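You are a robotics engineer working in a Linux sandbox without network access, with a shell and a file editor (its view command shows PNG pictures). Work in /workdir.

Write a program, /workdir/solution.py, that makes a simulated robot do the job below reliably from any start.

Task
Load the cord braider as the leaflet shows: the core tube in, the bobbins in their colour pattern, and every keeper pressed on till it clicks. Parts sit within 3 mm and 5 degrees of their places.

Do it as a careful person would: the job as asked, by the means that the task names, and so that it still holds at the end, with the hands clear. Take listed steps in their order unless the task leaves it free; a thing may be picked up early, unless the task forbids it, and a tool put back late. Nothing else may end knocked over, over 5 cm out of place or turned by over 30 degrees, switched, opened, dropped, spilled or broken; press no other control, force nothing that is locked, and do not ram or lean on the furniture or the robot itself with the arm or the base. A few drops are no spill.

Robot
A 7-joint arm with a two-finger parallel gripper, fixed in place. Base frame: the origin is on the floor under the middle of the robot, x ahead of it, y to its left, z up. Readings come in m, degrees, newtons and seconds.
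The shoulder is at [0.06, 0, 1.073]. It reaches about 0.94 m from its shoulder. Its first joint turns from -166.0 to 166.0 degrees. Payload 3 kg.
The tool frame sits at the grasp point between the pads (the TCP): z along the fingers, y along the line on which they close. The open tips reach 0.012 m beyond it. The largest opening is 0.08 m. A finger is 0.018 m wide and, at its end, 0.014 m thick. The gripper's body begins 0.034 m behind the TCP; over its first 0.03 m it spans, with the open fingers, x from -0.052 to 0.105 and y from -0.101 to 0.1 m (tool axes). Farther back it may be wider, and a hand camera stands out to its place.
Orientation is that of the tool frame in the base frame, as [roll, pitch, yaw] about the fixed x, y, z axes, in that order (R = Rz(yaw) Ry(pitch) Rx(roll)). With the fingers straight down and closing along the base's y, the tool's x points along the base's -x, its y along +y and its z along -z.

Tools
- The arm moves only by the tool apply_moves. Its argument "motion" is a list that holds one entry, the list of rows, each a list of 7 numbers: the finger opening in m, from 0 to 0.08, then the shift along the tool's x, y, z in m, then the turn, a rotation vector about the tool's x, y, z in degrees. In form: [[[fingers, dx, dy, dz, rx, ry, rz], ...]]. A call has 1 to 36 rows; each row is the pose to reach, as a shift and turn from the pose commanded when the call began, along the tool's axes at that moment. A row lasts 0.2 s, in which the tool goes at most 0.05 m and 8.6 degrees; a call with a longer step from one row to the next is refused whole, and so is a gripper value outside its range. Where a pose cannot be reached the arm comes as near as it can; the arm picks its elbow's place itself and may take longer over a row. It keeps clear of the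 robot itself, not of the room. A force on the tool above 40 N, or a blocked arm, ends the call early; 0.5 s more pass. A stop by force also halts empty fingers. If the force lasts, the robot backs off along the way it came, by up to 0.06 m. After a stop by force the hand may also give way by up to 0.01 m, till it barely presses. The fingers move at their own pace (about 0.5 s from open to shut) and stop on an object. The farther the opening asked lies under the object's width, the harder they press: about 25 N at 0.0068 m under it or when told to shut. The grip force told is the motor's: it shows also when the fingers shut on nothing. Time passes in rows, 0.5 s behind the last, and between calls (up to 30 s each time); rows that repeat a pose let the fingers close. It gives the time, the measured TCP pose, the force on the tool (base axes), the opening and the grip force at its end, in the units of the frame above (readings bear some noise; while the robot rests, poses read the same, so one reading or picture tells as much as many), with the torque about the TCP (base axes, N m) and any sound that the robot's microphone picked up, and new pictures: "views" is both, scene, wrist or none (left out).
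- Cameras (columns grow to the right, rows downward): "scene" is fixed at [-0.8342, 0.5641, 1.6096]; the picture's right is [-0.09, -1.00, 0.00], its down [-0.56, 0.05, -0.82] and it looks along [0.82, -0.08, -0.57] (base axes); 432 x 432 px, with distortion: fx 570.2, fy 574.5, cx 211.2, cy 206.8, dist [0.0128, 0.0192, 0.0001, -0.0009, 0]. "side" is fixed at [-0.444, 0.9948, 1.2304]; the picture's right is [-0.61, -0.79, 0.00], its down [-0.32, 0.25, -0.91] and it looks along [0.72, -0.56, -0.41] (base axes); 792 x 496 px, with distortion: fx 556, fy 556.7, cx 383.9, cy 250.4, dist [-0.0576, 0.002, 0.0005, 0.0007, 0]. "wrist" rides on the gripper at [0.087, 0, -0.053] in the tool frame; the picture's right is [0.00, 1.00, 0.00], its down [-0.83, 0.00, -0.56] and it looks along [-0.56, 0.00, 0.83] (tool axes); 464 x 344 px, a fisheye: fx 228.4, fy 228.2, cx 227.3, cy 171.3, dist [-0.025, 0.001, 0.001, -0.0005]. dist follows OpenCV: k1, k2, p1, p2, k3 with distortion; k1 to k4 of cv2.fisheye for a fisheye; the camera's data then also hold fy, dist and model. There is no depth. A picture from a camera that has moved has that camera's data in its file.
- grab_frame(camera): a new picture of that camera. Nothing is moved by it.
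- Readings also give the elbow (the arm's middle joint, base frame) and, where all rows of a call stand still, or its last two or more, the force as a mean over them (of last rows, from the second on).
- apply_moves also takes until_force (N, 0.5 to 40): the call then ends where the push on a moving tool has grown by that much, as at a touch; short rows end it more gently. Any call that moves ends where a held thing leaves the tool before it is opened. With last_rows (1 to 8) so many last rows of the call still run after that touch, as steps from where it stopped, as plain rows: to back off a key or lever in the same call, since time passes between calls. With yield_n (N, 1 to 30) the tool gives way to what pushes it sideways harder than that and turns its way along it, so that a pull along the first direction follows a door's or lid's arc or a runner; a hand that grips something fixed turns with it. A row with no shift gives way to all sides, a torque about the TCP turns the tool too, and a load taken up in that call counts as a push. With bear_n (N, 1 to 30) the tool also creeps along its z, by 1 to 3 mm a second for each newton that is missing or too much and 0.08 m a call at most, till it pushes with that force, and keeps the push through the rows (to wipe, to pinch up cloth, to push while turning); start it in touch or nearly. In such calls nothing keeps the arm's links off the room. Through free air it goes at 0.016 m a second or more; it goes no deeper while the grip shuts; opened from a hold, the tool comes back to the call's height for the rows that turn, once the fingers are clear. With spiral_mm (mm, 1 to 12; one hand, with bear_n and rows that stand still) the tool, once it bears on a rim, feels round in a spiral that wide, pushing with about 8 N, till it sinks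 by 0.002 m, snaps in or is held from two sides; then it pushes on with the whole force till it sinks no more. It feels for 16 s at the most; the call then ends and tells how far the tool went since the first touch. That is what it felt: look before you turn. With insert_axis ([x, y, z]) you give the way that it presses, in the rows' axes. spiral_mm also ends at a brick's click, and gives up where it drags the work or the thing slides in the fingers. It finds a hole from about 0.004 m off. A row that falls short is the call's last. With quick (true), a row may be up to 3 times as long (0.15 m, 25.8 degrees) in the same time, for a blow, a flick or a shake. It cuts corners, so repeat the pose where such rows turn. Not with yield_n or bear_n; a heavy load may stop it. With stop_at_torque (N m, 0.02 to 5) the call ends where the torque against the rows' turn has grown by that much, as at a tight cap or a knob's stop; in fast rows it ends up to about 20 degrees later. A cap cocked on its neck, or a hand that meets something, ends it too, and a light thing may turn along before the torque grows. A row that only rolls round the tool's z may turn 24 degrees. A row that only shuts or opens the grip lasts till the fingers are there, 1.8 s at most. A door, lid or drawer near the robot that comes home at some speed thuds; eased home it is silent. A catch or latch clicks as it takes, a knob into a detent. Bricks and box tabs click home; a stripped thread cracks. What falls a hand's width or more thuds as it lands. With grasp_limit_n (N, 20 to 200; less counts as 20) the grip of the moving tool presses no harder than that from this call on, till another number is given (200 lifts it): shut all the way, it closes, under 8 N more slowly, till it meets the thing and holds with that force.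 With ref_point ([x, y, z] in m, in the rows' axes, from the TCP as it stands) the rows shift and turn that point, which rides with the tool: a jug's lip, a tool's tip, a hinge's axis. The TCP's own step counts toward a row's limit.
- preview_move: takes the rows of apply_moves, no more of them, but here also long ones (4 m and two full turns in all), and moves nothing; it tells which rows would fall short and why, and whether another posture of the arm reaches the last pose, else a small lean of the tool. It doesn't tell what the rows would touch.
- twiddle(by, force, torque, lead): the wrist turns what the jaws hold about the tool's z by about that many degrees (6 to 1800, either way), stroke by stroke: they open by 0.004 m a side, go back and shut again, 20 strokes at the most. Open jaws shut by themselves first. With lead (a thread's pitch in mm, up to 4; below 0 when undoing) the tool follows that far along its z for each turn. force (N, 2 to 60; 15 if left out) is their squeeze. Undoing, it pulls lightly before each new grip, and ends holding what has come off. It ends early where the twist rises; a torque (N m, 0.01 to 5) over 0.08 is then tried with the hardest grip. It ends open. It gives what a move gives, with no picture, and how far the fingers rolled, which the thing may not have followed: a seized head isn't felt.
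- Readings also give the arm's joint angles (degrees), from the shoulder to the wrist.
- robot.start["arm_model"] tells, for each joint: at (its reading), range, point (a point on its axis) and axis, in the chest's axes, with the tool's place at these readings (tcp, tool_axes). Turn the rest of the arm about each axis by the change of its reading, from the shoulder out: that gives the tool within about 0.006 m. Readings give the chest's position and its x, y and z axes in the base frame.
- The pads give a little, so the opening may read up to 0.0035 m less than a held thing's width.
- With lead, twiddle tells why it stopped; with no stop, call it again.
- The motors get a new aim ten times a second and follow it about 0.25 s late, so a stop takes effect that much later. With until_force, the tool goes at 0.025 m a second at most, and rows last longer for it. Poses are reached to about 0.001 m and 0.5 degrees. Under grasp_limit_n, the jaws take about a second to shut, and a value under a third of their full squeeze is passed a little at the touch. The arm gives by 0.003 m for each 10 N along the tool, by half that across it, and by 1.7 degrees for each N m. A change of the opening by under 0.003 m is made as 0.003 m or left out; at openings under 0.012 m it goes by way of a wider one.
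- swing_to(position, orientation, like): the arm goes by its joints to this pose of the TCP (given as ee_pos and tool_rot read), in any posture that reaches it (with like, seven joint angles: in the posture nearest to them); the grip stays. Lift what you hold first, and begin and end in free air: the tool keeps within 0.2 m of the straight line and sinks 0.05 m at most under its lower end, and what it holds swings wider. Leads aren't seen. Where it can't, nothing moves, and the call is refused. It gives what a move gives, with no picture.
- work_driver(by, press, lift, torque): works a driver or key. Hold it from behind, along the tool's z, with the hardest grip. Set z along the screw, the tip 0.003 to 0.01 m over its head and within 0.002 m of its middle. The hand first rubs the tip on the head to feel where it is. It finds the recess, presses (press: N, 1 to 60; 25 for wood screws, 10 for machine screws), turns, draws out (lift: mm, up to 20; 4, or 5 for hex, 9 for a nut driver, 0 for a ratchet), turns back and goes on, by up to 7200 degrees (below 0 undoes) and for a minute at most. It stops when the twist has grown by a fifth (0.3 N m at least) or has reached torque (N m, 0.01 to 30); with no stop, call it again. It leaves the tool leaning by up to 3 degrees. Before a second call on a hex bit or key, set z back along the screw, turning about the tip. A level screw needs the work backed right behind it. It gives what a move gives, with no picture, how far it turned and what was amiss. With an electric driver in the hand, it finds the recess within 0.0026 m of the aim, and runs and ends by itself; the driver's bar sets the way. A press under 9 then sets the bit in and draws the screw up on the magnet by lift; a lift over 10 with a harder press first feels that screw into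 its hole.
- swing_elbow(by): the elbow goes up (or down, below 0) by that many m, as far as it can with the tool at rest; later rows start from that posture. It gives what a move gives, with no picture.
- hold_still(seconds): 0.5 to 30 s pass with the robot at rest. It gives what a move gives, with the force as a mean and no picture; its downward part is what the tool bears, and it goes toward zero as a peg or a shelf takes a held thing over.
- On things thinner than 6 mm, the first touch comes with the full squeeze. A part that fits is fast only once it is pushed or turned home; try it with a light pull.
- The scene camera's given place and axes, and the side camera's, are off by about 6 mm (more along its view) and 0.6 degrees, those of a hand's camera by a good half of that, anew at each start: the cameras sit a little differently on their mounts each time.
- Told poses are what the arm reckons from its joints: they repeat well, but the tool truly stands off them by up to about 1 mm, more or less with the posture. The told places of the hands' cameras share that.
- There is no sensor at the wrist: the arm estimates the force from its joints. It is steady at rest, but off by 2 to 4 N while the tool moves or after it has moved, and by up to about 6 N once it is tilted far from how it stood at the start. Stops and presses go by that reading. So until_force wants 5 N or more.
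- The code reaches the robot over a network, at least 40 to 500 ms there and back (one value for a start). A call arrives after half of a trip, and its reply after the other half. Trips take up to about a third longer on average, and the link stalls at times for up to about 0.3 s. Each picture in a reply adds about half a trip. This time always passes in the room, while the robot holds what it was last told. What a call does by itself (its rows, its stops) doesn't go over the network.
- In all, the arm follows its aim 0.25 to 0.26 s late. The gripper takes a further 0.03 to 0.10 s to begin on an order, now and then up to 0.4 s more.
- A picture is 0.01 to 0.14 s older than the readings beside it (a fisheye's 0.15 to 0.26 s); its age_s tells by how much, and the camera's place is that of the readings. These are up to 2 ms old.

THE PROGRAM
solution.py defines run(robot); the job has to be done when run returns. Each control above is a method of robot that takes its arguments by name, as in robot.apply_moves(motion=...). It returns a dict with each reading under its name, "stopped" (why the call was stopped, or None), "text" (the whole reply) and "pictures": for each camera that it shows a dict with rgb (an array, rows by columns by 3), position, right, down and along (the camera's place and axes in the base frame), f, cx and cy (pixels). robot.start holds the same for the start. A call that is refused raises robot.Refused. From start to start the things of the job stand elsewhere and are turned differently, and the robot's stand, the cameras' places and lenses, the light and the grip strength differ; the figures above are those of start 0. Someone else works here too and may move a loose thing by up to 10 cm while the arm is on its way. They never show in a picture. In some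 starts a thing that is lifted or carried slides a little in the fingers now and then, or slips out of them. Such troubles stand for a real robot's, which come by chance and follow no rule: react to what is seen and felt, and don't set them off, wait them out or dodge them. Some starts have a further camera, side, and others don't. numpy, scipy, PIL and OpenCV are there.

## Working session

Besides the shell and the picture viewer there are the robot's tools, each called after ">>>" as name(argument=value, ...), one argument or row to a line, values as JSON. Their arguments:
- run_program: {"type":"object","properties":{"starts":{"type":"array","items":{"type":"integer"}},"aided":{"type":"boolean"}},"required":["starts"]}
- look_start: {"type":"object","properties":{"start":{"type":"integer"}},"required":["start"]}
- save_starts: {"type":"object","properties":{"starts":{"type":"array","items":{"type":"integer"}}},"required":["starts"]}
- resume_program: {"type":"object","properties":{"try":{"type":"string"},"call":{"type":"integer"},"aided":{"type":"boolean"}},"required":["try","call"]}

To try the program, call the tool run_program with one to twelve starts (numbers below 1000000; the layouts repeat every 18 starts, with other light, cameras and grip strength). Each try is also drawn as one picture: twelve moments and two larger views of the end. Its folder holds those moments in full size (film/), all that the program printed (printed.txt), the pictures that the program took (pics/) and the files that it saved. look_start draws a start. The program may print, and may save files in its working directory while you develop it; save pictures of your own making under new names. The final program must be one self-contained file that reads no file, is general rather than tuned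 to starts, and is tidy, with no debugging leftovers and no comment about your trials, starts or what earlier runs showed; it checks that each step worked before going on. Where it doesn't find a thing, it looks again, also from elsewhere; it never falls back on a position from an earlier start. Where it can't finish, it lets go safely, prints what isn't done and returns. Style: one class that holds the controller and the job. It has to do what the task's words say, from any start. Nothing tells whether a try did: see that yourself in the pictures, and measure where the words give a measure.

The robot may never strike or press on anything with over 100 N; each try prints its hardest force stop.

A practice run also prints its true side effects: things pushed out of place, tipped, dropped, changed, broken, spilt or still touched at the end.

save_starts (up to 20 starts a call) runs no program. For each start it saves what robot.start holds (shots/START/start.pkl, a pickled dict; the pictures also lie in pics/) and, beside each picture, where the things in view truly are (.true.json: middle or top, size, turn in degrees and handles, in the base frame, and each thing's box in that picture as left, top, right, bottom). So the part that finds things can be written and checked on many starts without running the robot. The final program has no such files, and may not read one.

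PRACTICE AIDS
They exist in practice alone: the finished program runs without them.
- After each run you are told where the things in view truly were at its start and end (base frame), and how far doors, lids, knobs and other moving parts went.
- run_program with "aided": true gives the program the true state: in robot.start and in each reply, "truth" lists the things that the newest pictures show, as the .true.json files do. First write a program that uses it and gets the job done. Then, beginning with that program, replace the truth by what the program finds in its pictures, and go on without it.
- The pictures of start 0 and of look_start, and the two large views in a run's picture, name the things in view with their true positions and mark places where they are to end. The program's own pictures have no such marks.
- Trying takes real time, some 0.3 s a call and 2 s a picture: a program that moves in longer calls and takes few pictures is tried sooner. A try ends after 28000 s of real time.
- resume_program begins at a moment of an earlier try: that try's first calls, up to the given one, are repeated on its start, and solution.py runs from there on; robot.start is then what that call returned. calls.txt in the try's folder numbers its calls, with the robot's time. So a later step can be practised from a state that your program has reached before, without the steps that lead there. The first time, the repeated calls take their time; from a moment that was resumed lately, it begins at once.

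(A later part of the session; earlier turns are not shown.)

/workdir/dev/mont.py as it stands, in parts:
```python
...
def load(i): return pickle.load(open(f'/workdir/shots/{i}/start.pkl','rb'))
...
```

View /workdir/dev/a.png

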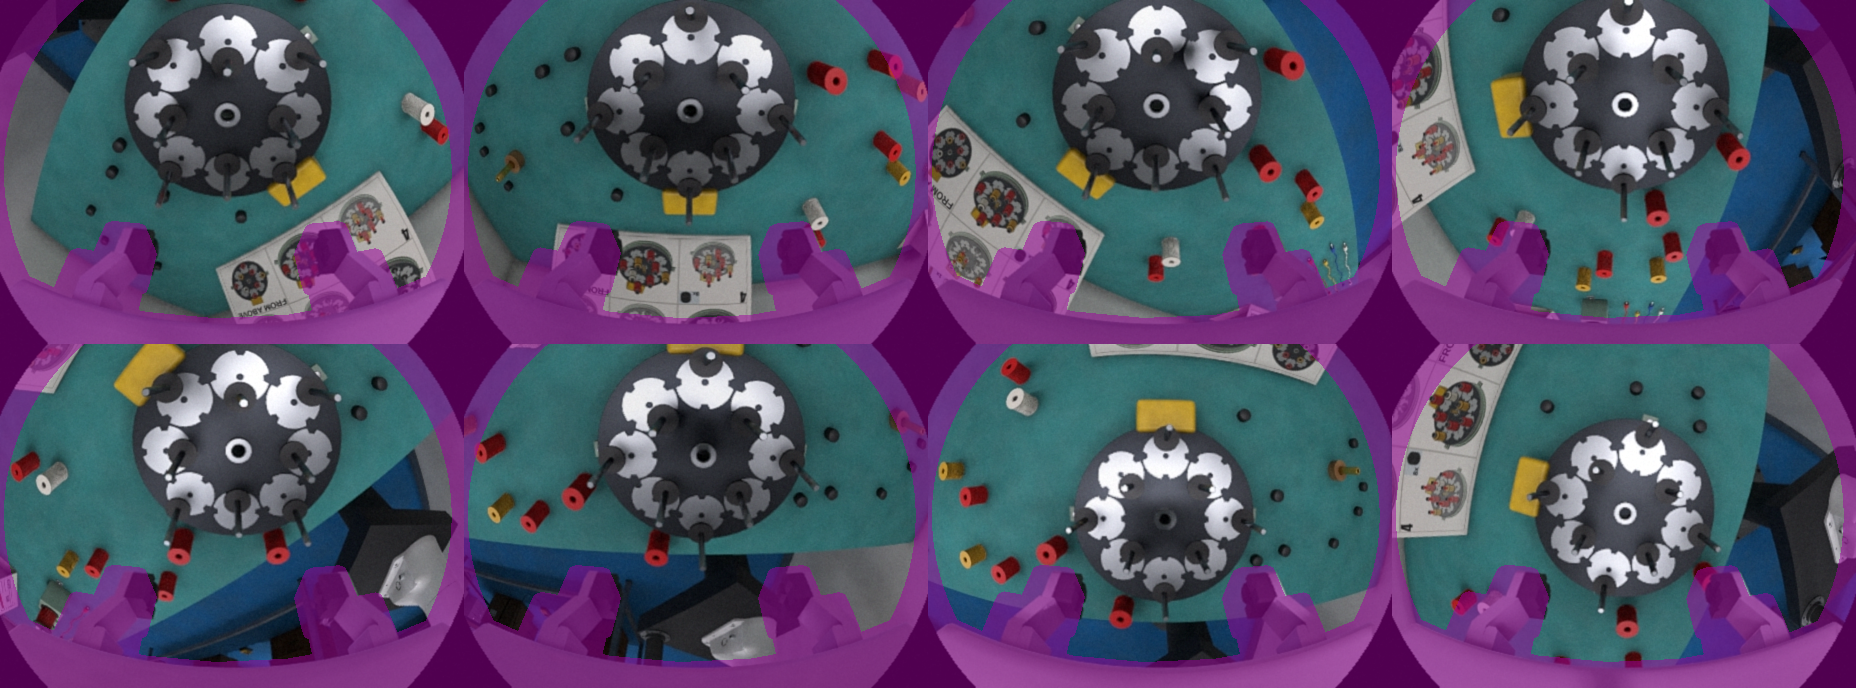

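>>> run_program(
  starts=[0,1,2,3,4,5,6,7,8,9,10,11],
  aided=true,
)

```text
start 0: the program ran to its end; ended at 69 s after 36 calls; force stops 0; side effects: none; picture: runs/011_start0/film.png
truly, at the start (base frame, m): red bobbin middle [0.028, 0.603, 0.766], turned 7.0 degrees; gold bobbin middle [-0.022, 0.679, 0.766], turned -35.0 degrees; red bobbin middle [0.138, 0.558, 0.766], turned 116.0 degrees; white bobbin middle [0.27, 0.773, 0.766], turned 148.0 degrees; red bobbin middle [0.3, 0.84, 0.766], turned -144.0 degrees; red bobbin middle [0.142, 0.406, 0.766], turned -125.0 degrees; gold bobbin middle [0.065, 0.837, 0.766], turned -92.0 degrees; red bobbin middle [0.08, 0.745, 0.766], turned -165.0 degrees; brass core tube middle [0.602, 0.298, 0.775], turned -45.0 degrees; bobbin keeper middle [0.505, 0.497, 0.748], turned -147.0 degrees; bobbin keeper middle [0.508, 0.188, 0.748], turned -46.0 degrees; bobbin keeper middle [0.692, 0.301, 0.748], turned 161.0 degrees; bobbin keeper middle [0.608, 0.183, 0.748], turned -7.0 degrees; bobbin keeper middle [0.656, 0.211, 0.748], turned 30.0 degrees; bobbin keeper middle [0.41, 0.276, 0.748], turned 50.0 degrees; bobbin keeper middle [0.459, 0.363, 0.748], turned -97.0 degrees
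truly, at the end (base frame, m): red bobbin middle [0.028, 0.603, 0.766], turned 7.0 degrees; gold bobbin middle [-0.022, 0.679, 0.766], turned -35.0 degrees; red bobbin middle [0.138, 0.558, 0.766], turned 116.0 degrees; white bobbin middle [0.27, 0.773, 0.766], turned 148.0 degrees; red bobbin middle [0.3, 0.84, 0.766], turned -144.0 degrees; red bobbin middle [0.142, 0.406, 0.766], turned -125.0 degrees; gold bobbin middle [0.065, 0.837, 0.766], turned -92.0 degrees; red bobbin middle [0.08, 0.745, 0.766], turned -165.0 degrees; brass core tube middle [0.602, 0.298, 0.775], turned -45.0 degrees; bobbin keeper middle [0.505, 0.497, 0.748], turned -147.0 degrees; bobbin keeper middle [0.508, 0.188, 0.748], turned -46.0 degrees; bobbin keeper middle [0.692, 0.301, 0.748], turned 161.0 degrees; bobbin keeper middle [0.608, 0.183, 0.748], turned -7.0 degrees; bobbin keeper middle [0.656, 0.211, 0.748], turned 30.0 degrees; bobbin keeper middle [0.41, 0.276, 0.748], turned 50.0 degrees; bobbin keeper middle [0.459, 0.363, 0.748], turned -97.0 degrees
coarse [0.298  0.4779 0.7833] 45
fit 0.10463166981934621 [0.3029042  0.47197011 0.78400662] 44.83595189948895 [-0.0056  0.0024 -0.0036 -0.3188  0.0099 -0.437   0.6112  0.7706  0.1132 -0.0015]
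[(264, 0.11), (266, 0.11), (229, 0.11), (292, 0.09), (271, 0.1), (262, 0.11), (255, 0.12), (292, 0.1), (264, 0.1), (283, 0.11)]
[ 0.289  0.458  0.984 44.836 15.   ] [ 0.289  0.458  0.984 44.8   15.3  ] None
[ 0.561  0.489  0.904 44.836 28.   ] [ 0.561  0.488  0.903 45.1   27.8  ] None
[  0.585   0.33    1.004 -15.164 -10.   ] [  0.584   0.33    1.004 -15.334  -9.8  ] None
[  0.514   0.217   1.004  44.836 -10.   ] [ 0.514  0.217  1.004 44.6   -9.9  ] None
[  0.409   0.578   1.004 224.836   0.   ] [   0.409    0.576    1.004 -134.901    0.4  ] None
[  0.154   0.694   1.004 134.836 -10.   ] [  0.154   0.694   1.004 134.834  -9.9  ] None
[  0.035   0.699   1.004  44.836 -10.   ] [  0.035   0.699   1.004  44.735 -10.   ] None
cpu 2.2 calls 37

start 1: the program ran to its end; ended at 54 s after 36 calls; force stops 0; side effects: none; picture: runs/011_start1/film.png
truly, at the start (base frame, m): red bobbin middle [0.155, 0.682, 0.766], turned -30.0 degrees; gold bobbin middle [0.107, 0.6, 0.766], turned -12.0 degrees; red bobbin middle [-0.011, 0.775, 0.766], turned -25.0 degrees; white bobbin middle [0.05, 0.712, 0.766], turned -33.0 degrees; red bobbin middle [0.361, 0.74, 0.766], turned 154.0 degrees; red bobbin middle [0.198, 0.757, 0.766], turned -173.0 degrees; gold bobbin middle [0.252, 0.828, 0.766], turned -57.0 degrees; red bobbin middle [-0.094, 0.76, 0.766], turned -103.0 degrees; brass core tube middle [0.602, 0.369, 0.775], turned -45.0 degrees; bobbin keeper middle [0.531, 0.476, 0.748], turned -136.0 degrees; bobbin keeper middle [0.469, 0.566, 0.748], turned 19.0 degrees; bobbin keeper middle [0.389, 0.317, 0.748], turned 146.0 degrees; bobbin keeper middle [0.543, 0.3, 0.748], turned 138.0 degrees; bobbin keeper middle [0.626, 0.537, 0.748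], turned -177.0 degrees; bobbin keeper middle [0.328, 0.296, 0.748], turned 170.0 degrees; bobbin keeper middle [0.625, 0.47, 0.748], turned 78.0 degrees
truly, at the end (base frame, m): red bobbin middle [0.155, 0.682, 0.766], turned -30.0 degrees; gold bobbin middle [0.107, 0.6, 0.766], turned -12.0 degrees; red bobbin middle [-0.011, 0.775, 0.766], turned -25.0 degrees; white bobbin middle [0.05, 0.712, 0.766], turned -33.0 degrees; red bobbin middle [0.361, 0.74, 0.766], turned 154.0 degrees; red bobbin middle [0.198, 0.757, 0.766], turned -173.0 degrees; gold bobbin middle [0.252, 0.828, 0.766], turned -57.0 degrees; red bobbin middle [-0.094, 0.76, 0.766], turned -103.0 degrees; brass core tube middle [0.602, 0.369, 0.775], turned -45.0 degrees; bobbin keeper middle [0.531, 0.476, 0.748], turned -136.0 degrees; bobbin keeper middle [0.469, 0.566, 0.748], turned 19.0 degrees; bobbin keeper middle [0.389, 0.317, 0.748], turned 146.0 degrees; bobbin keeper middle [0.543, 0.3, 0.748], turned 138.0 degrees; bobbin keeper middle [0.626, 0.537, 0.748], turned -177.0 degrees; bobbin keeper middle [0.328, 0.296, 0.748], turned 170.0 degrees; bobbin keeper middle [0.625, 0.47, 0.748], turned 78.0 degrees
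coarse [0.302  0.538  0.7833] 45
fit 0.11063565852731898 [0.30205839 0.5419669  0.78358711] 44.882606626395685 [ 0.0005 -0.0004 -0.0052 -0.3181  0.4283  0.2316  0.4651  0.3338  0.1622 -0.002 ]
[(271, 0.11), (267, 0.14), (234, 0.1), (291, 0.09), (278, 0.12), (258, 0.11), (254, 0.12), (295, 0.12), (255, 0.11), (280, 0.09)]
[ 0.288  0.528  0.984 44.883 15.   ] [ 0.288  0.529  0.984 44.7   14.7  ] None
[ 0.527  0.522  0.904 44.883 28.   ] [ 0.527  0.522  0.904 45.053 28.   ] None
[  0.585   0.4     1.004 -15.117 -10.   ] [  0.585   0.4     1.003 -15.136 -10.3  ] None
[  0.514   0.287   1.004  44.883 -10.   ] [  0.514   0.288   1.004  44.935 -10.   ] None
[  0.392   0.617   1.004 224.883   0.   ] [   0.392    0.617    1.004 -135.3     -0.2  ] None
[  0.145   0.695   1.004 134.883 -10.   ] [  0.144   0.694   1.004 134.9   -10.1  ] None
[  0.036   0.7     1.004  44.883 -10.   ] [  0.037   0.7     1.004  44.8   -10.   ] None
cpu 2.2 calls 37

start 2: the program ran to its end; ended at 66 s after 36 calls; force stops 0; side effects: none; picture: runs/011_start2/film.png
truly, at the start (base frame, m): red bobbin middle [0.329, 0.7, 0.766], turned 105.0 degrees; gold bobbin middle [0.162, 0.788, 0.766], turned -120.0 degrees; red bobbin middle [0.036, 0.815, 0.766], turned -136.0 degrees; white bobbin middle [0.083, 0.48, 0.766], turned 98.0 degrees; red bobbin middle [0.022, 0.544, 0.766], turned 28.0 degrees; red bobbin middle [0.11, 0.609, 0.766], turned -35.0 degrees; gold bobbin middle [0.244, 0.746, 0.766], turned -147.0 degrees; red bobbin middle [-0.059, 0.799, 0.766], turned -16.0 degrees; brass core tube middle [0.567, 0.334, 0.775], turned -45.0 degrees; bobbin keeper middle [0.394, 0.363, 0.748], turned -64.0 degrees; bobbin keeper middle [0.704, 0.388, 0.748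], turned -58.0 degrees; bobbin keeper middle [0.366, 0.182, 0.748], turned 38.0 degrees; bobbin keeper middle [0.525, 0.238, 0.748], turned -148.0 degrees; bobbin keeper middle [0.562, 0.443, 0.748], turned 95.0 degrees; bobbin keeper middle [0.532, 0.506, 0.748], turned -43.0 degrees; bobbin keeper middle [0.434, 0.193, 0.748], turned -116.0 degrees
truly, at the end (base frame, m): red bobbin middle [0.329, 0.7, 0.766], turned 105.0 degrees; gold bobbin middle [0.162, 0.788, 0.766], turned -120.0 degrees; red bobbin middle [0.036, 0.815, 0.766], turned -136.0 degrees; white bobbin middle [0.083, 0.48, 0.766], turned 98.0 degrees; red bobbin middle [0.022, 0.544, 0.766], turned 28.0 degrees; red bobbin middle [0.11, 0.609, 0.766], turned -35.0 degrees; gold bobbin middle [0.244, 0.746, 0.766], turned -147.0 degrees; red bobbin middle [-0.059, 0.799, 0.766], turned -16.0 degrees; brass core tube middle [0.567, 0.334, 0.775], turned -45.0 degrees; bobbin keeper middle [0.394, 0.363, 0.748], turned -64.0 degrees; bobbin keeper middle [0.704, 0.388, 0.748], turned -58.0 degrees; bobbin keeper middle [0.366, 0.182, 0.748], turned 38.0 degrees; bobbin keeper middle [0.525, 0.238, 0.748], turned -148.0 degrees; bobbin keeper middle [0.562, 0.443, 0.748], turned 95.0 degrees; bobbin keeper middle [0.532, 0.506, 0.748], turned -43.0 degrees; bobbin keeper middle [0.434, 0.193, 0.748], turned -116.0 degrees
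coarse [0.266  0.506  0.7833] 45
fit 0.10347012075663552 [0.26635244 0.50769923 0.78299129] 44.97756829167226 [ 0.0008 -0.     -0.0014 -0.0896  0.0069  0.0648  0.5173  0.8963  0.2363 -0.0032]
[(273, 0.1), (269, 0.11), (237, 0.12), (292, 0.09), (275, 0.1), (258, 0.12), (255, 0.12), (296, 0.1), (266, 0.11), (286, 0.09)]
[ 0.252  0.494  0.983 44.978 15.   ] [ 0.252  0.494  0.983 44.7   14.9  ] None
[ 0.524  0.524  0.903 44.978 28.   ] [ 0.524  0.524  0.902 45.153 28.   ] None
[  0.549   0.366   1.003 -15.022 -10.   ] [  0.549   0.367   1.004 -15.018 -10.3  ] None
[  0.478   0.253   1.003  44.978 -10.   ] [  0.478   0.253   1.002  45.035 -10.2  ] None
[  0.372   0.614   1.003 224.978   0.   ] [   0.373    0.614    1.003 -135.201   -0.4  ] None
[  0.117   0.698   1.003 134.978 -10.   ] [  0.116   0.697   1.004 135.     -9.9  ] None
[  0.001   0.697   1.003  44.978 -10.   ] [  0.002   0.698   1.003  45.    -10.2  ] None
cpu 2.2 calls 37

start 3: the program ran to its end; ended at 55 s after 36 calls; force stops 0; side effects: none; picture: runs/011_start3/film.png
truly, at the start (base frame, m): red bobbin middle [0.611, 0.605, 0.766], turned -94.0 degrees; gold bobbin middle [0.832, 0.258, 0.766], turned -138.0 degrees; red bobbin middle [0.552, 0.331, 0.766], turned 137.0 degrees; white bobbin middle [0.594, 0.512, 0.766], turned 126.0 degrees; red bobbin middle [0.719, 0.406, 0.766], turned -135.0 degrees; red bobbin middle [0.676, 0.494, 0.766], turned -141.0 degrees; gold bobbin middle [0.502, 0.072, 0.766], turned -5.0 degrees; red bobbin middle [0.75, 0.307, 0.766], turned -123.0 degrees; brass core tube middle [0.737, -0.165, 0.775], turned -90.0 degrees; bobbin keeper middle [0.745, -0.113, 0.748], turned 85.0 degrees; bobbin keeper middle [0.637, -0.256,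 0.748], turned 137.0 degrees; bobbin keeper middle [0.553, -0.082, 0.748], turned -93.0 degrees; bobbin keeper middle [0.844, 0.026, 0.748], turned 38.0 degrees; bobbin keeper middle [0.83, -0.039, 0.748], turned -69.0 degrees; bobbin keeper middle [0.632, -0.096, 0.748], turned 76.0 degrees; bobbin keeper middle [0.611, 0.0, 0.748], turned -23.0 degrees
truly, at the end (base frame, m): red bobbin middle [0.611, 0.605, 0.766], turned -94.0 degrees; gold bobbin middle [0.832, 0.258, 0.766], turned -138.0 degrees; red bobbin middle [0.552, 0.331, 0.766], turned 137.0 degrees; white bobbin middle [0.594, 0.512, 0.766], turned 126.0 degrees; red bobbin middle [0.719, 0.406, 0.766], turned -135.0 degrees; red bobbin middle [0.676, 0.494, 0.766], turned -141.0 degrees; gold bobbin middle [0.502, 0.072, 0.766], turned -5.0 degrees; red bobbin middle [0.75, 0.307, 0.766], turned -123.0 degrees; brass core tube middle [0.737, -0.165, 0.775], turned -90.0 degrees; bobbin keeper middle [0.745, -0.113, 0.748], turned 85.0 degrees; bobbin keeper middle [0.637, -0.256, 0.748], turned 137.0 degrees; bobbin keeper middle [0.553, -0.082, 0.748], turned -93.0 degrees; bobbin keeper middle [0.844, 0.026, 0.748], turned 38.0 degrees; bobbin keeper middle [0.83, -0.039, 0.748], turned -69.0 degrees; bobbin keeper middle [0.632, -0.096, 0.748], turned 76.0 degrees; bobbin keeper middle [0.611, 0.0, 0.748], turned -23.0 degrees
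coarse [0.6501 0.1739 0.7833] 0
fit 0.11773029033049091 [0.64767066 0.16990052 0.78349944] -0.26558640400687417 [-0.0016  0.0015 -0.0027  0.0138  0.1729 -0.2955  0.1446  0.335  -0.2356 -0.0035]
[(263, 0.12), (267, 0.12), (230, 0.14), (292, 0.12), (276, 0.11), (258, 0.12), (256, 0.13), (296, 0.11), (255, 0.12), (280, 0.1)]
[ 0.628  0.17   0.983 -0.266 15.   ] [ 0.628  0.17   0.984 -0.274 14.9  ] None
[ 0.76  -0.001  0.903 -0.266 28.   ] [ 0.76  -0.001  0.904 -0.294 28.1  ] None
[  0.746  -0.131   1.003 -60.266 -10.   ] [  0.746  -0.131   1.004 -60.382 -10.2  ] None
[  0.616  -0.16    1.003  -0.266 -10.   ] [  0.616  -0.16    1.003   0.035 -10.1  ] None
[  0.742   0.157   1.003 179.734   0.   ] [  0.744   0.156   1.004 179.6     0.   ] None
[  0.639   0.394   1.003  89.734 -10.   ] [  0.638   0.395   1.003  89.418 -10.2  ] None
[  0.573   0.477   1.003  -0.266 -10.   ] [  0.572   0.476   1.002  -0.182 -10.2  ] None
cpu 2.3 calls 37

start 4: the program ran to its end; ended at 52 s after 36 calls; force stops 0; side effects: none; picture: runs/011_start4/film.png
truly, at the start (base frame, m): red bobbin middle [0.272, 0.565, 0.766], turned 92.0 degrees; gold bobbin middle [0.38, 0.632, 0.766], turned 117.0 degrees; red bobbin middle [0.248, 0.33, 0.766], turned 101.0 degrees; white bobbin middle [0.315, 0.499, 0.766], turned 33.0 degrees; red bobbin middle [0.426, 0.591, 0.766], turned 109.0 degrees; red bobbin middle [0.216, 0.43, 0.766], turned -95.0 degrees; gold bobbin middle [0.284, 0.407, 0.766], turned 76.0 degrees; red bobbin middle [0.142, 0.648, 0.766], turned 141.0 degrees; brass core tube middle [0.744, 0.157, 0.775], turned -45.0 degrees; bobbin keeper middle [0.666, 0.154, 0.748], turned -88.0 degrees; bobbin keeper middle [0.564, 0.174, 0.748], turned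 39.0 degrees; bobbin keeper middle [0.837, 0.243, 0.748], turned -2.0 degrees; bobbin keeper middle [0.588, 0.451, 0.748], turned 57.0 degrees; bobbin keeper middle [0.578, 0.122, 0.748], turned 115.0 degrees; bobbin keeper middle [0.714, 0.21, 0.748], turned -44.0 degrees; bobbin keeper middle [0.321, 0.231, 0.748], turned 85.0 degrees
truly, at the end (base frame, m): red bobbin middle [0.272, 0.565, 0.766], turned 92.0 degrees; gold bobbin middle [0.38, 0.632, 0.766], turned 117.0 degrees; red bobbin middle [0.248, 0.33, 0.766], turned 101.0 degrees; white bobbin middle [0.315, 0.499, 0.766], turned 33.0 degrees; red bobbin middle [0.426, 0.591, 0.766], turned 109.0 degrees; red bobbin middle [0.216, 0.43, 0.766], turned -95.0 degrees; gold bobbin middle [0.284, 0.407, 0.766], turned 76.0 degrees; red bobbin middle [0.142, 0.648, 0.766], turned 141.0 degrees; brass core tube middle [0.744, 0.157, 0.775], turned -45.0 degrees; bobbin keeper middle [0.666, 0.154, 0.748], turned -88.0 degrees; bobbin keeper middle [0.564, 0.174, 0.748], turned 39.0 degrees; bobbin keeper middle [0.837, 0.243, 0.748], turned -2.0 degrees; bobbin keeper middle [0.588, 0.451, 0.748], turned 57.0 degrees; bobbin keeper middle [0.578, 0.122, 0.748], turned 115.0 degrees; bobbin keeper middle [0.714, 0.21, 0.748], turned -44.0 degrees; bobbin keeper middle [0.321, 0.231, 0.748], turned 85.0 degrees
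coarse [0.438  0.3299 0.7983] 45
fit 0.1407068260013984 [0.44399362 0.3302586  0.78332901] 45.14210159850576 [ 0.0034  0.0017  0.006  -0.1139  0.139  -0.0235  0.9366  0.9751  0.6661 -0.0008]
[(268, 0.12), (263, 0.15), (230, 0.17), (292, 0.12), (261, 0.14), (260, 0.14), (245, 0.18), (294, 0.16), (274, 0.13), (271, 0.13)]
[ 0.43   0.316  0.983 45.142 15.   ] [ 0.43   0.316  0.983 44.874 15.1  ] None
[ 0.674  0.335  0.903 45.142 28.   ] [ 0.674  0.335  0.903 45.3   27.7  ] None
[  0.727   0.19    1.003 -14.858 -10.   ] [  0.727   0.19    1.004 -14.683  -9.6  ] None
[  0.657   0.076   1.003  45.142 -10.   ] [ 0.657  0.077  1.003 45.033 -9.7  ] None
[  0.55    0.437   1.003 225.142   0.   ] [   0.55     0.436    1.001 -134.999    0.4  ] None
[  0.302   0.613   1.003 135.142 -10.   ] [  0.301   0.612   1.003 135.235 -10.   ] None
[  0.175   0.556   1.003  45.142 -10.   ] [  0.176   0.555   1.004  45.1   -10.   ] None
cpu 2.2 calls 37

start 5: the program ran to its end; ended at 49 s after 36 calls; force stops 0; side effects: none; picture: runs/011_start5/film.png
truly, at the start (base frame, m): red bobbin middle [0.334, 0.652, 0.766], turned 63.0 degrees; gold bobbin middle [0.156, 0.654, 0.766], turned -23.0 degrees; red bobbin middle [-0.011, 0.615, 0.766], turned 19.0 degrees; white bobbin middle [0.164, 0.82, 0.766], turned 3.0 degrees; red bobbin middle [0.284, 0.683, 0.766], turned -49.0 degrees; red bobbin middle [0.131, 0.559, 0.766], turned -8.0 degrees; gold bobbin middle [0.259, 0.306, 0.766], turned -77.0 degrees; red bobbin middle [-0.083, 0.726, 0.766], turned 43.0 degrees; brass core tube middle [0.602, 0.298, 0.775], turned -45.0 degrees; bobbin keeper middle [0.467, 0.389, 0.748], turned -159.0 degrees; bobbin keeper middle [0.359, 0.278, 0.748], turned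 -143.0 degrees; bobbin keeper middle [0.533, 0.391, 0.748], turned -103.0 degrees; bobbin keeper middle [0.518, 0.224, 0.748], turned 39.0 degrees; bobbin keeper middle [0.294, 0.263, 0.748], turned -54.0 degrees; bobbin keeper middle [0.465, 0.28, 0.748], turned 26.0 degrees; bobbin keeper middle [0.779, 0.389, 0.748], turned 45.0 degrees
truly, at the end (base frame, m): red bobbin middle [0.334, 0.652, 0.766], turned 63.0 degrees; gold bobbin middle [0.156, 0.654, 0.766], turned -23.0 degrees; red bobbin middle [-0.011, 0.615, 0.766], turned 19.0 degrees; white bobbin middle [0.164, 0.82, 0.766], turned 3.0 degrees; red bobbin middle [0.284, 0.683, 0.766], turned -49.0 degrees; red bobbin middle [0.131, 0.559, 0.766], turned -8.0 degrees; gold bobbin middle [0.259, 0.306, 0.766], turned -77.0 degrees; red bobbin middle [-0.083, 0.726, 0.766], turned 43.0 degrees; brass core tube middle [0.602, 0.298, 0.775], turned -45.0 degrees; bobbin keeper middle [0.467, 0.389, 0.748], turned -159.0 degrees; bobbin keeper middle [0.359, 0.278, 0.748], turned -143.0 degrees; bobbin keeper middle [0.533, 0.391, 0.748], turned -103.0 degrees; bobbin keeper middle [0.518, 0.224, 0.748], turned 39.0 degrees; bobbin keeper middle [0.294, 0.263, 0.748], turned -54.0 degrees; bobbin keeper middle [0.465, 0.28, 0.748], turned 26.0 degrees; bobbin keeper middle [0.779, 0.389, 0.748], turned 45.0 degrees
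coarse [0.3021 0.4698 0.7833] 45
fit 0.11309262614913401 [0.30212949 0.47123463 0.78267914] 44.93582893787213 [ 0.0002  0.0013 -0.006  -0.1387  0.1617 -0.125  -0.0307  0.1975  0.3444 -0.0016]
[(268, 0.12), (267, 0.11), (229, 0.15), (292, 0.1), (279, 0.11), (259, 0.12), (251, 0.11), (294, 0.12), (257, 0.12), (279, 0.1)]
[ 0.288  0.457  0.983 44.936 15.   ] [ 0.288  0.457  0.983 44.678 15.   ] None
[ 0.561  0.489  0.903 44.936 28.   ] [ 0.561  0.49   0.903 45.053 28.1  ] None
[  0.585   0.329   1.003 -15.064 -10.   ] [  0.585   0.33    1.003 -15.1    -9.9  ] None
[  0.514   0.216   1.003  44.936 -10.   ] [  0.514   0.217   1.002  45.118 -10.2  ] None
[  0.408   0.577   1.003 224.936   0.   ] [   0.409    0.577    1.004 -135.2      0.   ] None
[  0.153   0.694   1.003 134.936 -10.   ] [  0.153   0.694   1.002 134.8   -10.   ] None
[  0.034   0.698   1.003  44.936 -10.   ] [  0.034   0.697   1.003  44.883 -10.   ] None
cpu 2.1 calls 37

start 6: the program ran to its end; ended at 58 s after 36 calls; force stops 0; side effects: none; picture: runs/011_start6/film.png
truly, at the start (base frame, m): red bobbin middle [0.567, 0.556, 0.766], turned 148.0 degrees; gold bobbin middle [0.66, 0.45, 0.766], turned 12.0 degrees; red bobbin middle [0.699, 0.389, 0.766], turned -84.0 degrees; white bobbin middle [0.776, 0.338, 0.766], turned 63.0 degrees; red bobbin middle [0.566, 0.375, 0.766], turned -8.0 degrees; red bobbin middle [0.422, 0.21, 0.766], turned -109.0 degrees; gold bobbin middle [0.493, 0.285, 0.766], turned -49.0 degrees; red bobbin middle [0.726, 0.274, 0.766], turned -67.0 degrees; brass core tube middle [0.687, -0.215, 0.775], turned -90.0 degrees; bobbin keeper middle [0.444, -0.191, 0.748], turned -70.0 degrees; bobbin keeper middle [0.485, -0.04, 0.748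], turned 139.0 degrees; bobbin keeper middle [0.719, -0.253, 0.748], turned 61.0 degrees; bobbin keeper middle [0.68, -0.159, 0.748], turned -151.0 degrees; bobbin keeper middle [0.484, 0.027, 0.748], turned -96.0 degrees; bobbin keeper middle [0.733, -0.03, 0.748], turned 118.0 degrees; bobbin keeper middle [0.662, -0.075, 0.748], turned 108.0 degrees
truly, at the end (base frame, m): red bobbin middle [0.567, 0.556, 0.766], turned 148.0 degrees; gold bobbin middle [0.66, 0.45, 0.766], turned 12.0 degrees; red bobbin middle [0.699, 0.389, 0.766], turned -84.0 degrees; white bobbin middle [0.776, 0.338, 0.766], turned 63.0 degrees; red bobbin middle [0.566, 0.375, 0.766], turned -8.0 degrees; red bobbin middle [0.422, 0.21, 0.766], turned -109.0 degrees; gold bobbin middle [0.493, 0.285, 0.766], turned -49.0 degrees; red bobbin middle [0.726, 0.274, 0.766], turned -67.0 degrees; brass core tube middle [0.687, -0.215, 0.775], turned -90.0 degrees; bobbin keeper middle [0.444, -0.191, 0.748], turned -70.0 degrees; bobbin keeper middle [0.485, -0.04, 0.748], turned 139.0 degrees; bobbin keeper middle [0.719, -0.253, 0.748], turned 61.0 degrees; bobbin keeper middle [0.68, -0.159, 0.748], turned -151.0 degrees; bobbin keeper middle [0.484, 0.027, 0.748], turned -96.0 degrees; bobbin keeper middle [0.733, -0.03, 0.748], turned 118.0 degrees; bobbin keeper middle [0.662, -0.075, 0.748], turned 108.0 degrees
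coarse [0.5941 0.1219 0.7833] 0
fit 0.1089471292321891 [0.59685647 0.1199772  0.78285939] -0.13764287114162482 [-0.0018  0.0012 -0.0007 -0.1329  0.1426  0.2379  0.6571  0.5591  0.0739 -0.0033]
[(263, 0.1), (275, 0.11), (229, 0.13), (292, 0.1), (276, 0.11), (261, 0.11), (241, 0.13), (294, 0.11), (256, 0.1), (276, 0.11)]
[ 0.577  0.12   0.983 -0.138 15.   ] [ 0.576  0.12   0.983 -0.2   15.3  ] None
[ 0.758 -0.048  0.903 -0.138 28.   ] [ 0.758 -0.048  0.902  0.1   27.6  ] None
[  0.696  -0.18    1.003 -60.138 -10.   ] [  0.695  -0.18    1.003 -60.534  -9.9  ] None
[  0.566  -0.21    1.003  -0.138 -10.   ] [  0.566  -0.211   1.003   0.035 -10.   ] None
[  0.747   0.12    1.003 179.862   0.   ] [   0.747    0.12     1.003 -180.      -0.1  ] None
[  0.645   0.385   1.003  89.862 -10.   ] [  0.645   0.385   1.003  89.665 -10.1  ] None
[  0.568   0.47    1.003  -0.138 -10.   ] [  0.568   0.47    1.003  -0.117 -10.   ] None
cpu 2.3 calls 37

start 7: the program ran to its end; ended at 53 s after 36 calls; force stops 0; side effects: none; picture: runs/011_start7/film.png
truly, at the start (base frame, m): red bobbin middle [0.573, 0.039, 0.766], turned 153.0 degrees; gold bobbin middle [0.575, 0.17, 0.766], turned -44.0 degrees; red bobbin middle [0.684, -0.177, 0.766], turned 118.0 degrees; white bobbin middle [0.68, 0.039, 0.766], turned 179.0 degrees; red bobbin middle [0.686, -0.087, 0.766], turned 65.0 degrees; red bobbin middle [0.459, 0.022, 0.766], turned 35.0 degrees; gold bobbin middle [0.498, -0.055, 0.766], turned -134.0 degrees; red bobbin middle [0.351, -0.059, 0.766], turned -157.0 degrees; brass core tube middle [0.228, -0.532, 0.775], turned -135.0 degrees; bobbin keeper middle [0.405, -0.432, 0.748], turned 53.0 degrees; bobbin keeper middle [0.338, -0.426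, 0.748], turned -60.0 degrees; bobbin keeper middle [0.184, -0.372, 0.748], turned -97.0 degrees; bobbin keeper middle [0.362, -0.482, 0.748], turned -108.0 degrees; bobbin keeper middle [0.056, -0.391, 0.748], turned 127.0 degrees; bobbin keeper middle [0.238, -0.455, 0.748], turned -144.0 degrees; bobbin keeper middle [0.603, -0.114, 0.748], turned 166.0 degrees
truly, at the end (base frame, m): red bobbin middle [0.573, 0.039, 0.766], turned 153.0 degrees; gold bobbin middle [0.575, 0.17, 0.766], turned -44.0 degrees; red bobbin middle [0.684, -0.177, 0.766], turned 118.0 degrees; white bobbin middle [0.68, 0.039, 0.766], turned 179.0 degrees; red bobbin middle [0.686, -0.087, 0.766], turned 65.0 degrees; red bobbin middle [0.459, 0.022, 0.766], turned 35.0 degrees; gold bobbin middle [0.498, -0.055, 0.766], turned -134.0 degrees; red bobbin middle [0.351, -0.059, 0.766], turned -157.0 degrees; brass core tube middle [0.228, -0.532, 0.775], turned -135.0 degrees; bobbin keeper middle [0.405, -0.432, 0.748], turned 53.0 degrees; bobbin keeper middle [0.338, -0.426, 0.748], turned -60.0 degrees; bobbin keeper middle [0.184, -0.372, 0.748], turned -97.0 degrees; bobbin keeper middle [0.362, -0.482, 0.748], turned -108.0 degrees; bobbin keeper middle [0.056, -0.391, 0.748], turned 127.0 degrees; bobbin keeper middle [0.238, -0.455, 0.748], turned -144.0 degrees; bobbin keeper middle [0.603, -0.114, 0.748], turned 166.0 degrees
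coarse [ 0.402  -0.23    0.7833] 315
fit 0.11899292930869831 [ 0.40062731 -0.23061817  0.78309861] 314.7419169414941 [-0.0043 -0.0013  0.0009 -0.0968  0.442   0.2702  0.7737  0.0246  0.2045 -0.0026]
[(266, 0.13), (272, 0.14), (235, 0.11), (292, 0.11), (273, 0.13), (258, 0.1), (242, 0.13), (298, 0.11), (254, 0.12), (279, 0.12)]
[  0.387  -0.216   0.983 -45.258  15.   ] [  0.386  -0.217   0.983 -45.652  15.   ] None
[  0.421  -0.492   0.903 -45.258  28.   ] [  0.422  -0.492   0.903 -45.     28.1  ] None
[   0.258   -0.513    1.003 -105.258  -10.   ] [   0.259   -0.513    1.003 -105.4    -10.1  ] None
[  0.145  -0.442   1.003 -45.258 -10.   ] [  0.145  -0.442   1.003 -45.153 -10.1  ] None
[  0.506  -0.337   1.003 134.742   0.   ] [  0.506  -0.337   1.002 134.901   0.1  ] None
[  0.684  -0.09    1.003  44.742 -10.   ] [ 0.685 -0.09   1.004 44.434 -9.8  ] None
[  0.628   0.037   1.003 -45.258 -10.   ] [  0.628   0.037   1.003 -45.066  -9.8  ] None
cpu 2.2 calls 37

start 8: the program ran to its end; ended at 51 s after 36 calls; force stops 0; side effects: none; picture: runs/011_start8/film.png
truly, at the start (base frame, m): red bobbin middle [0.637, 0.384, 0.766], turned 57.0 degrees; gold bobbin middle [0.504, 0.212, 0.766], turned 33.0 degrees; red bobbin middle [0.471, 0.339, 0.766], turned -179.0 degrees; white bobbin middle [0.801, 0.313, 0.766], turned 31.0 degrees; red bobbin middle [0.554, 0.309, 0.766], turned 135.0 degrees; red bobbin middle [0.784, 0.138, 0.766], turned -62.0 degrees; gold bobbin middle [0.657, 0.479, 0.766], turned -158.0 degrees; red bobbin middle [0.623, 0.262, 0.766], turned -143.0 degrees; brass core tube middle [0.687, -0.265, 0.775], turned -90.0 degrees; bobbin keeper middle [0.506, -0.064, 0.748], turned -63.0 degrees; bobbin keeper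 middle [0.537, -0.297, 0.748], turned 148.0 degrees; bobbin keeper middle [0.559, -0.125, 0.748], turned -67.0 degrees; bobbin keeper middle [0.595, -0.246, 0.748], turned 150.0 degrees; bobbin keeper middle [0.803, 0.014, 0.748], turned -13.0 degrees; bobbin keeper middle [0.47, -0.318, 0.748], turned 141.0 degrees; bobbin keeper middle [0.497, -0.131, 0.748], turned -135.0 degrees
truly, at the end (base frame, m): red bobbin middle [0.637, 0.384, 0.766], turned 57.0 degrees; gold bobbin middle [0.504, 0.212, 0.766], turned 33.0 degrees; red bobbin middle [0.471, 0.339, 0.766], turned -179.0 degrees; white bobbin middle [0.801, 0.313, 0.766], turned 31.0 degrees; red bobbin middle [0.554, 0.309, 0.766], turned 135.0 degrees; red bobbin middle [0.784, 0.138, 0.766], turned -62.0 degrees; gold bobbin middle [0.657, 0.479, 0.766], turned -158.0 degrees; red bobbin middle [0.623, 0.262, 0.766], turned -143.0 degrees; brass core tube middle [0.687, -0.265, 0.775], turned -90.0 degrees; bobbin keeper middle [0.506, -0.064, 0.748], turned -63.0 degrees; bobbin keeper middle [0.537, -0.297, 0.748], turned 148.0 degrees; bobbin keeper middle [0.559, -0.125, 0.748], turned -67.0 degrees; bobbin keeper middle [0.595, -0.246, 0.748], turned 150.0 degrees; bobbin keeper middle [0.803, 0.014, 0.748], turned -13.0 degrees; bobbin keeper middle [0.47, -0.318, 0.748], turned 141.0 degrees; bobbin keeper middle [0.497, -0.131, 0.748], turned -135.0 degrees
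coarse [0.5941 0.0702 0.7833] 0
fit 0.1515051699572958 [0.59694849 0.06981685 0.7832831 ] -0.0430277290039964 [ 0.0002  0.0012 -0.0085 -0.1923  0.1458  0.0553  0.4728 -0.1822  0.3556 -0.0004]
[(264, 0.17), (273, 0.15), (240, 0.16), (290, 0.15), (272, 0.11), (257, 0.18), (230, 0.16), (295, 0.17), (260, 0.13), (273, 0.13)]
[ 0.577  0.07   0.983 -0.043 15.   ] [ 0.577  0.07   0.983 -0.174 15.3  ] None
[ 0.754 -0.094  0.903 -0.043 28.   ] [ 0.753 -0.094  0.902  0.14  27.801] None
[  0.697  -0.23    1.003 -60.043 -10.   ] [  0.696  -0.23    1.004 -60.166  -9.9  ] None
[  0.567  -0.26    1.003  -0.043 -10.   ] [ 0.567 -0.26   1.003  0.1   -9.7  ] None
[  0.747   0.07    1.003 179.957   0.   ] [  0.748   0.069   1.003 180.      0.1  ] None
[  0.666   0.351   1.003  89.957 -10.   ] [  0.667   0.352   1.002  89.665 -10.2  ] None
[  0.567   0.42    1.003  -0.043 -10.   ] [ 0.566  0.419  1.004 -0.1   -9.8  ] None
cpu 2.2 calls 37

start 9: the program ran to its end; ended at 58 s after 36 calls; force stops 0; side effects: none; picture: runs/011_start9/film.png
truly, at the start (base frame, m): red bobbin middle [0.234, 0.756, 0.766], turned -122.0 degrees; gold bobbin middle [0.327, 0.763, 0.766], turned 68.0 degrees; red bobbin middle [0.065, 0.702, 0.766], turned 156.0 degrees; white bobbin middle [0.203, 0.616, 0.766], turned -36.0 degrees; red bobbin middle [0.145, 0.691, 0.766], turned -161.0 degrees; red bobbin middle [0.453, 0.59, 0.766], turned -139.0 degrees; gold bobbin middle [0.238, 0.413, 0.766], turned 152.0 degrees; red bobbin middle [0.357, 0.614, 0.766], turned 126.0 degrees; brass core tube middle [0.709, 0.263, 0.775], turned -45.0 degrees; bobbin keeper middle [0.639, 0.371, 0.748], turned 76.0 degrees; bobbin keeper middle [0.311, 0.304, 0.748], turned -139.0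 degrees; bobbin keeper middle [0.782, 0.131, 0.748], turned 154.0 degrees; bobbin keeper middle [0.549, 0.132, 0.748], turned -111.0 degrees; bobbin keeper middle [0.572, 0.222, 0.748], turned -83.0 degrees; bobbin keeper middle [0.546, 0.297, 0.748], turned 98.0 degrees; bobbin keeper middle [0.692, 0.091, 0.748], turned 88.0 degrees
truly, at the end (base frame, m): red bobbin middle [0.234, 0.756, 0.766], turned -122.0 degrees; gold bobbin middle [0.327, 0.763, 0.766], turned 68.0 degrees; red bobbin middle [0.065, 0.702, 0.766], turned 156.0 degrees; white bobbin middle [0.203, 0.616, 0.766], turned -36.0 degrees; red bobbin middle [0.145, 0.691, 0.766], turned -161.0 degrees; red bobbin middle [0.453, 0.59, 0.766], turned -139.0 degrees; gold bobbin middle [0.238, 0.413, 0.766], turned 152.0 degrees; red bobbin middle [0.357, 0.614, 0.766], turned 126.0 degrees; brass core tube middle [0.709, 0.263, 0.775], turned -45.0 degrees; bobbin keeper middle [0.639, 0.371, 0.748], turned 76.0 degrees; bobbin keeper middle [0.311, 0.304, 0.748], turned -139.0 degrees; bobbin keeper middle [0.782, 0.131, 0.748], turned 154.0 degrees; bobbin keeper middle [0.549, 0.132, 0.748], turned -111.0 degrees; bobbin keeper middle [0.572, 0.222, 0.748], turned -83.0 degrees; bobbin keeper middle [0.546, 0.297, 0.748], turned 98.0 degrees; bobbin keeper middle [0.692, 0.091, 0.748], turned 88.0 degrees
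coarse [0.3981 0.4419 0.7983] 45
fit 0.10495022311806237 [0.40730279 0.43643073 0.78292454] 44.92265649220304 [-0.0049  0.0033  0.0042 -0.1697  0.0491  0.3212  0.4276  0.6072  0.1457 -0.0005]
[(267, 0.09), (274, 0.11), (242, 0.1), (292, 0.11), (263, 0.1), (265, 0.13), (252, 0.1), (297, 0.1), (264, 0.1), (280, 0.1)]
[ 0.393  0.422  0.983 44.923 15.   ] [ 0.393  0.422  0.983 45.    14.8  ] None
[ 0.62   0.42   0.903 44.923 28.   ] [ 0.62   0.42   0.904 44.7   28.   ] None
[  0.69    0.295   1.003 -15.077 -10.   ] [  0.69    0.295   1.003 -15.017  -9.7  ] None
[  0.619   0.182   1.003  44.923 -10.   ] [  0.619   0.182   1.004  45.236 -10.3  ] None
[  0.509   0.537   1.003 224.923   0.   ] [   0.511    0.537    1.004 -135.3      0.1  ] None
[  0.253   0.673   1.003 134.923 -10.   ] [  0.252   0.674   1.004 134.983  -9.8  ] None
[  0.139   0.663   1.003  44.923 -10.   ] [ 0.139  0.663  1.003 44.583 -9.7  ] None
cpu 2.2 calls 37

start 10: the program ran to its end; ended at 66 s after 36 calls; force stops 0; side effects: none; picture: runs/011_start10/film.png
truly, at the start (base frame, m): red bobbin middle [0.013, 0.713, 0.766], turned 15.0 degrees; gold bobbin middle [0.359, 0.73, 0.766], turned 23.0 degrees; red bobbin middle [0.221, 0.664, 0.766], turned -133.0 degrees; white bobbin middle [0.21, 0.814, 0.766], turned -153.0 degrees; red bobbin middle [0.122, 0.574, 0.766], turned -119.0 degrees; red bobbin middle [0.153, 0.504, 0.766], turned 102.0 degrees; gold bobbin middle [0.09, 0.783, 0.766], turned -144.0 degrees; red bobbin middle [0.204, 0.571, 0.766], turned -48.0 degrees; brass core tube middle [0.673, 0.299, 0.775], turned -45.0 degrees; bobbin keeper middle [0.467, 0.31, 0.748], turned -116.0 degrees; bobbin keeper middle [0.382, 0.306, 0.748], turned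 112.0 degrees; bobbin keeper middle [0.774, 0.387, 0.748], turned -125.0 degrees; bobbin keeper middle [0.325, 0.295, 0.748], turned -93.0 degrees; bobbin keeper middle [0.577, 0.489, 0.748], turned 16.0 degrees; bobbin keeper middle [0.507, 0.328, 0.748], turned -130.0 degrees; bobbin keeper middle [0.333, 0.681, 0.748], turned 84.0 degrees
truly, at the end (base frame, m): red bobbin middle [0.013, 0.713, 0.766], turned 15.0 degrees; gold bobbin middle [0.359, 0.73, 0.766], turned 23.0 degrees; red bobbin middle [0.221, 0.664, 0.766], turned -133.0 degrees; white bobbin middle [0.21, 0.814, 0.766], turned -153.0 degrees; red bobbin middle [0.122, 0.574, 0.766], turned -119.0 degrees; red bobbin middle [0.153, 0.504, 0.766], turned 102.0 degrees; gold bobbin middle [0.09, 0.783, 0.766], turned -144.0 degrees; red bobbin middle [0.204, 0.571, 0.766], turned -48.0 degrees; brass core tube middle [0.673, 0.299, 0.775], turned -45.0 degrees; bobbin keeper middle [0.467, 0.31, 0.748], turned -116.0 degrees; bobbin keeper middle [0.382, 0.306, 0.748], turned 112.0 degrees; bobbin keeper middle [0.774, 0.387, 0.748], turned -125.0 degrees; bobbin keeper middle [0.325, 0.295, 0.748], turned -93.0 degrees; bobbin keeper middle [0.577, 0.489, 0.748], turned 16.0 degrees; bobbin keeper middle [0.507, 0.328, 0.748], turned -130.0 degrees; bobbin keeper middle [0.333, 0.681, 0.748], turned 84.0 degrees
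coarse [0.3779 0.466  0.7833] 45
fit 0.1054899133741852 [0.3723389  0.47175076 0.78311201] 44.92541976388307 [ 0.0031 -0.0032 -0.0085  0.0055  0.378   0.0391  0.7447  0.167   0.4143 -0.002 ]
[(266, 0.1), (273, 0.12), (233, 0.15), (292, 0.09), (282, 0.1), (260, 0.13), (225, 0.1), (292, 0.1), (261, 0.11), (270, 0.1)]
[ 0.358  0.458  0.983 44.925 15.   ] [ 0.359  0.458  0.983 44.775 14.6  ] None
[ 0.591  0.456  0.903 44.925 28.   ] [ 0.591  0.456  0.902 45.047 27.9  ] None
[  0.655   0.33    1.003 -15.075 -10.   ] [  0.654   0.33    1.004 -15.335 -10.   ] None
[  0.584   0.217   1.003  44.925 -10.   ] [ 0.584  0.216  1.003 45.134 -9.9  ] None
[  0.471   0.567   1.003 224.925   0.   ] [   0.471    0.567    1.004 -134.901    0.3  ] None
[  0.215   0.683   1.003 134.925 -10.   ] [  0.215   0.684   1.003 134.7   -10.1  ] None
[  0.104   0.698   1.003  44.925 -10.   ] [ 0.105  0.699  1.003 45.117 -9.9  ] None
cpu 2.2 calls 37

start 11: the program ran to its end; ended at 58 s after 36 calls; force stops 0; side effects: none; picture: runs/011_start11/film.png
truly, at the start (base frame, m): red bobbin middle [0.265, 0.419, 0.766], turned -99.0 degrees; gold bobbin middle [0.269, 0.533, 0.766], turned 129.0 degrees; red bobbin middle [0.213, 0.458, 0.766], turned -128.0 degrees; white bobbin middle [0.292, 0.33, 0.766], turned 110.0 degrees; red bobbin middle [0.137, 0.726, 0.766], turned -29.0 degrees; red bobbin middle [0.389, 0.766, 0.766], turned -56.0 degrees; gold bobbin middle [0.418, 0.595, 0.766], turned 0.0 degrees; red bobbin middle [0.305, 0.678, 0.766], turned -82.0 degrees; brass core tube middle [0.744, 0.228, 0.775], turned -45.0 degrees; bobbin keeper middle [0.576, 0.203, 0.748], turned -162.0 degrees; bobbin keeper middle [0.674, 0.174, 0.748], turned 86.0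 degrees; bobbin keeper middle [0.751, 0.315, 0.748], turned -52.0 degrees; bobbin keeper middle [0.341, 0.288, 0.748], turned -12.0 degrees; bobbin keeper middle [0.456, 0.221, 0.748], turned -169.0 degrees; bobbin keeper middle [0.469, 0.153, 0.748], turned -125.0 degrees; bobbin keeper middle [0.625, 0.491, 0.748], turned -126.0 degrees
truly, at the end (base frame, m): red bobbin middle [0.265, 0.419, 0.766], turned -99.0 degrees; gold bobbin middle [0.269, 0.533, 0.766], turned 129.0 degrees; red bobbin middle [0.213, 0.458, 0.766], turned -128.0 degrees; white bobbin middle [0.292, 0.33, 0.766], turned 110.0 degrees; red bobbin middle [0.137, 0.726, 0.766], turned -29.0 degrees; red bobbin middle [0.389, 0.766, 0.766], turned -56.0 degrees; gold bobbin middle [0.418, 0.595, 0.766], turned 0.0 degrees; red bobbin middle [0.305, 0.678, 0.766], turned -82.0 degrees; brass core tube middle [0.744, 0.228, 0.775], turned -45.0 degrees; bobbin keeper middle [0.576, 0.203, 0.748], turned -162.0 degrees; bobbin keeper middle [0.674, 0.174, 0.748], turned 86.0 degrees; bobbin keeper middle [0.751, 0.315, 0.748], turned -52.0 degrees; bobbin keeper middle [0.341, 0.288, 0.748], turned -12.0 degrees; bobbin keeper middle [0.456, 0.221, 0.748], turned -169.0 degrees; bobbin keeper middle [0.469, 0.153, 0.748], turned -125.0 degrees; bobbin keeper middle [0.625, 0.491, 0.748], turned -126.0 degrees
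coarse [0.442  0.4021 0.7833] 45
fit 0.13470253457737083 [0.44367978 0.40185878 0.78265477] 45.03711579013553 [ 0.0006  0.0038 -0.0008  0.1251 -0.1485  0.0433  0.0365  0.3168  0.4562 -0.0015]
[(267, 0.13), (272, 0.15), (239, 0.12), (293, 0.12), (266, 0.11), (257, 0.15), (233, 0.14), (299, 0.15), (265, 0.14), (270, 0.14)]
[ 0.43   0.388  0.983 45.037 15.   ] [ 0.43   0.388  0.983 45.274 14.9  ] None
[ 0.645  0.384  0.903 45.037 28.   ] [ 0.646  0.384  0.903 45.013 27.901] None
[  0.712   0.255   1.003 -14.963 -10.   ] [  0.712   0.255   1.003 -14.918 -10.2  ] None
[  0.656   0.147   1.003  45.037 -10.   ] [ 0.656  0.146  1.002 44.766 -9.8  ] None
[  0.546   0.504   1.003 225.037   0.   ] [   0.545    0.505    1.001 -134.8     -0.   ] None
[  0.293   0.66    1.003 135.037 -10.   ] [  0.293   0.659   1.003 134.817  -9.8  ] None
[  0.175   0.628   1.003  45.037 -10.   ] [  0.175   0.628   1.003  45.165 -10.2  ] None
cpu 2.2 calls 37
```

```bash
cd /workdir; cat > dev/lg.py <<'E'
import sys; sys.path.insert(0,'/workdir/dev')
import pickle, glob, numpy as np, cv2
np.set_printoptions(suppress=True, linewidth=200)
def log(d): return pickle.load(open(f'/workdir/runs/{d}/log.pkl','rb'))
def frames(L): return [(i,o['pictures']['wrist']['rgb']) for i,(n,k,o) in enumerate(L) if n!='start' and 'wrist' in (o.get('pictures') or {})]
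def sheet(ims,cols=4,path='/workdir/dev/a.png',gamma=0.75,names=None):
    out=[]
    for i,im in enumerate(ims):
        im=(255*(im/255.)**gamma).astype(np.uint8)[:,:,::-1].copy()
        if names: cv2.putText(im,str(names[i]),(3,16),0,0.55,(0,255,255),2)
        out.append(im)
    while len(out)%cols: out.append(out[0]*0)
    cv2.imwrite(path,np.vstack([np.hstack(out[i:i+cols]) for i in range(0,len(out),cols)]))
class Done(Exception): pass
class Replay:
    class Refused(Exception): pass
    def __init__(s,L,stop=None): s.L=L; s.i=1; s.start=L[0][2]; s.stop=stop or len(L)
    def __getattr__(s,name):
        def call(**kw):
            if s.i>=s.stop: raise Done()
            n,k,o=s.L[s.i]
            if n!=name: raise Done(f'diverged at {s.i}: {n} vs {name}')
            s.i+=1
            if 'refused' in o: raise s.Refused(o['refused'])
            return o
        return call
E
python3 - <<'E'
import sys; sys.path.insert(0,'/workdir/dev')
from lg import *
ims=[];nm=[]
for s in range(12):
    F=frames(log(f'011_start{s}'))
    k=[11,12,13,14,15,16,17,13,17,12,16,11][s]
    ims.append(F[k][1]); nm.append(f'{s}:{k}')
sheet(ims,names=nm,gamma=1)
E
```

```text
(no output)
```

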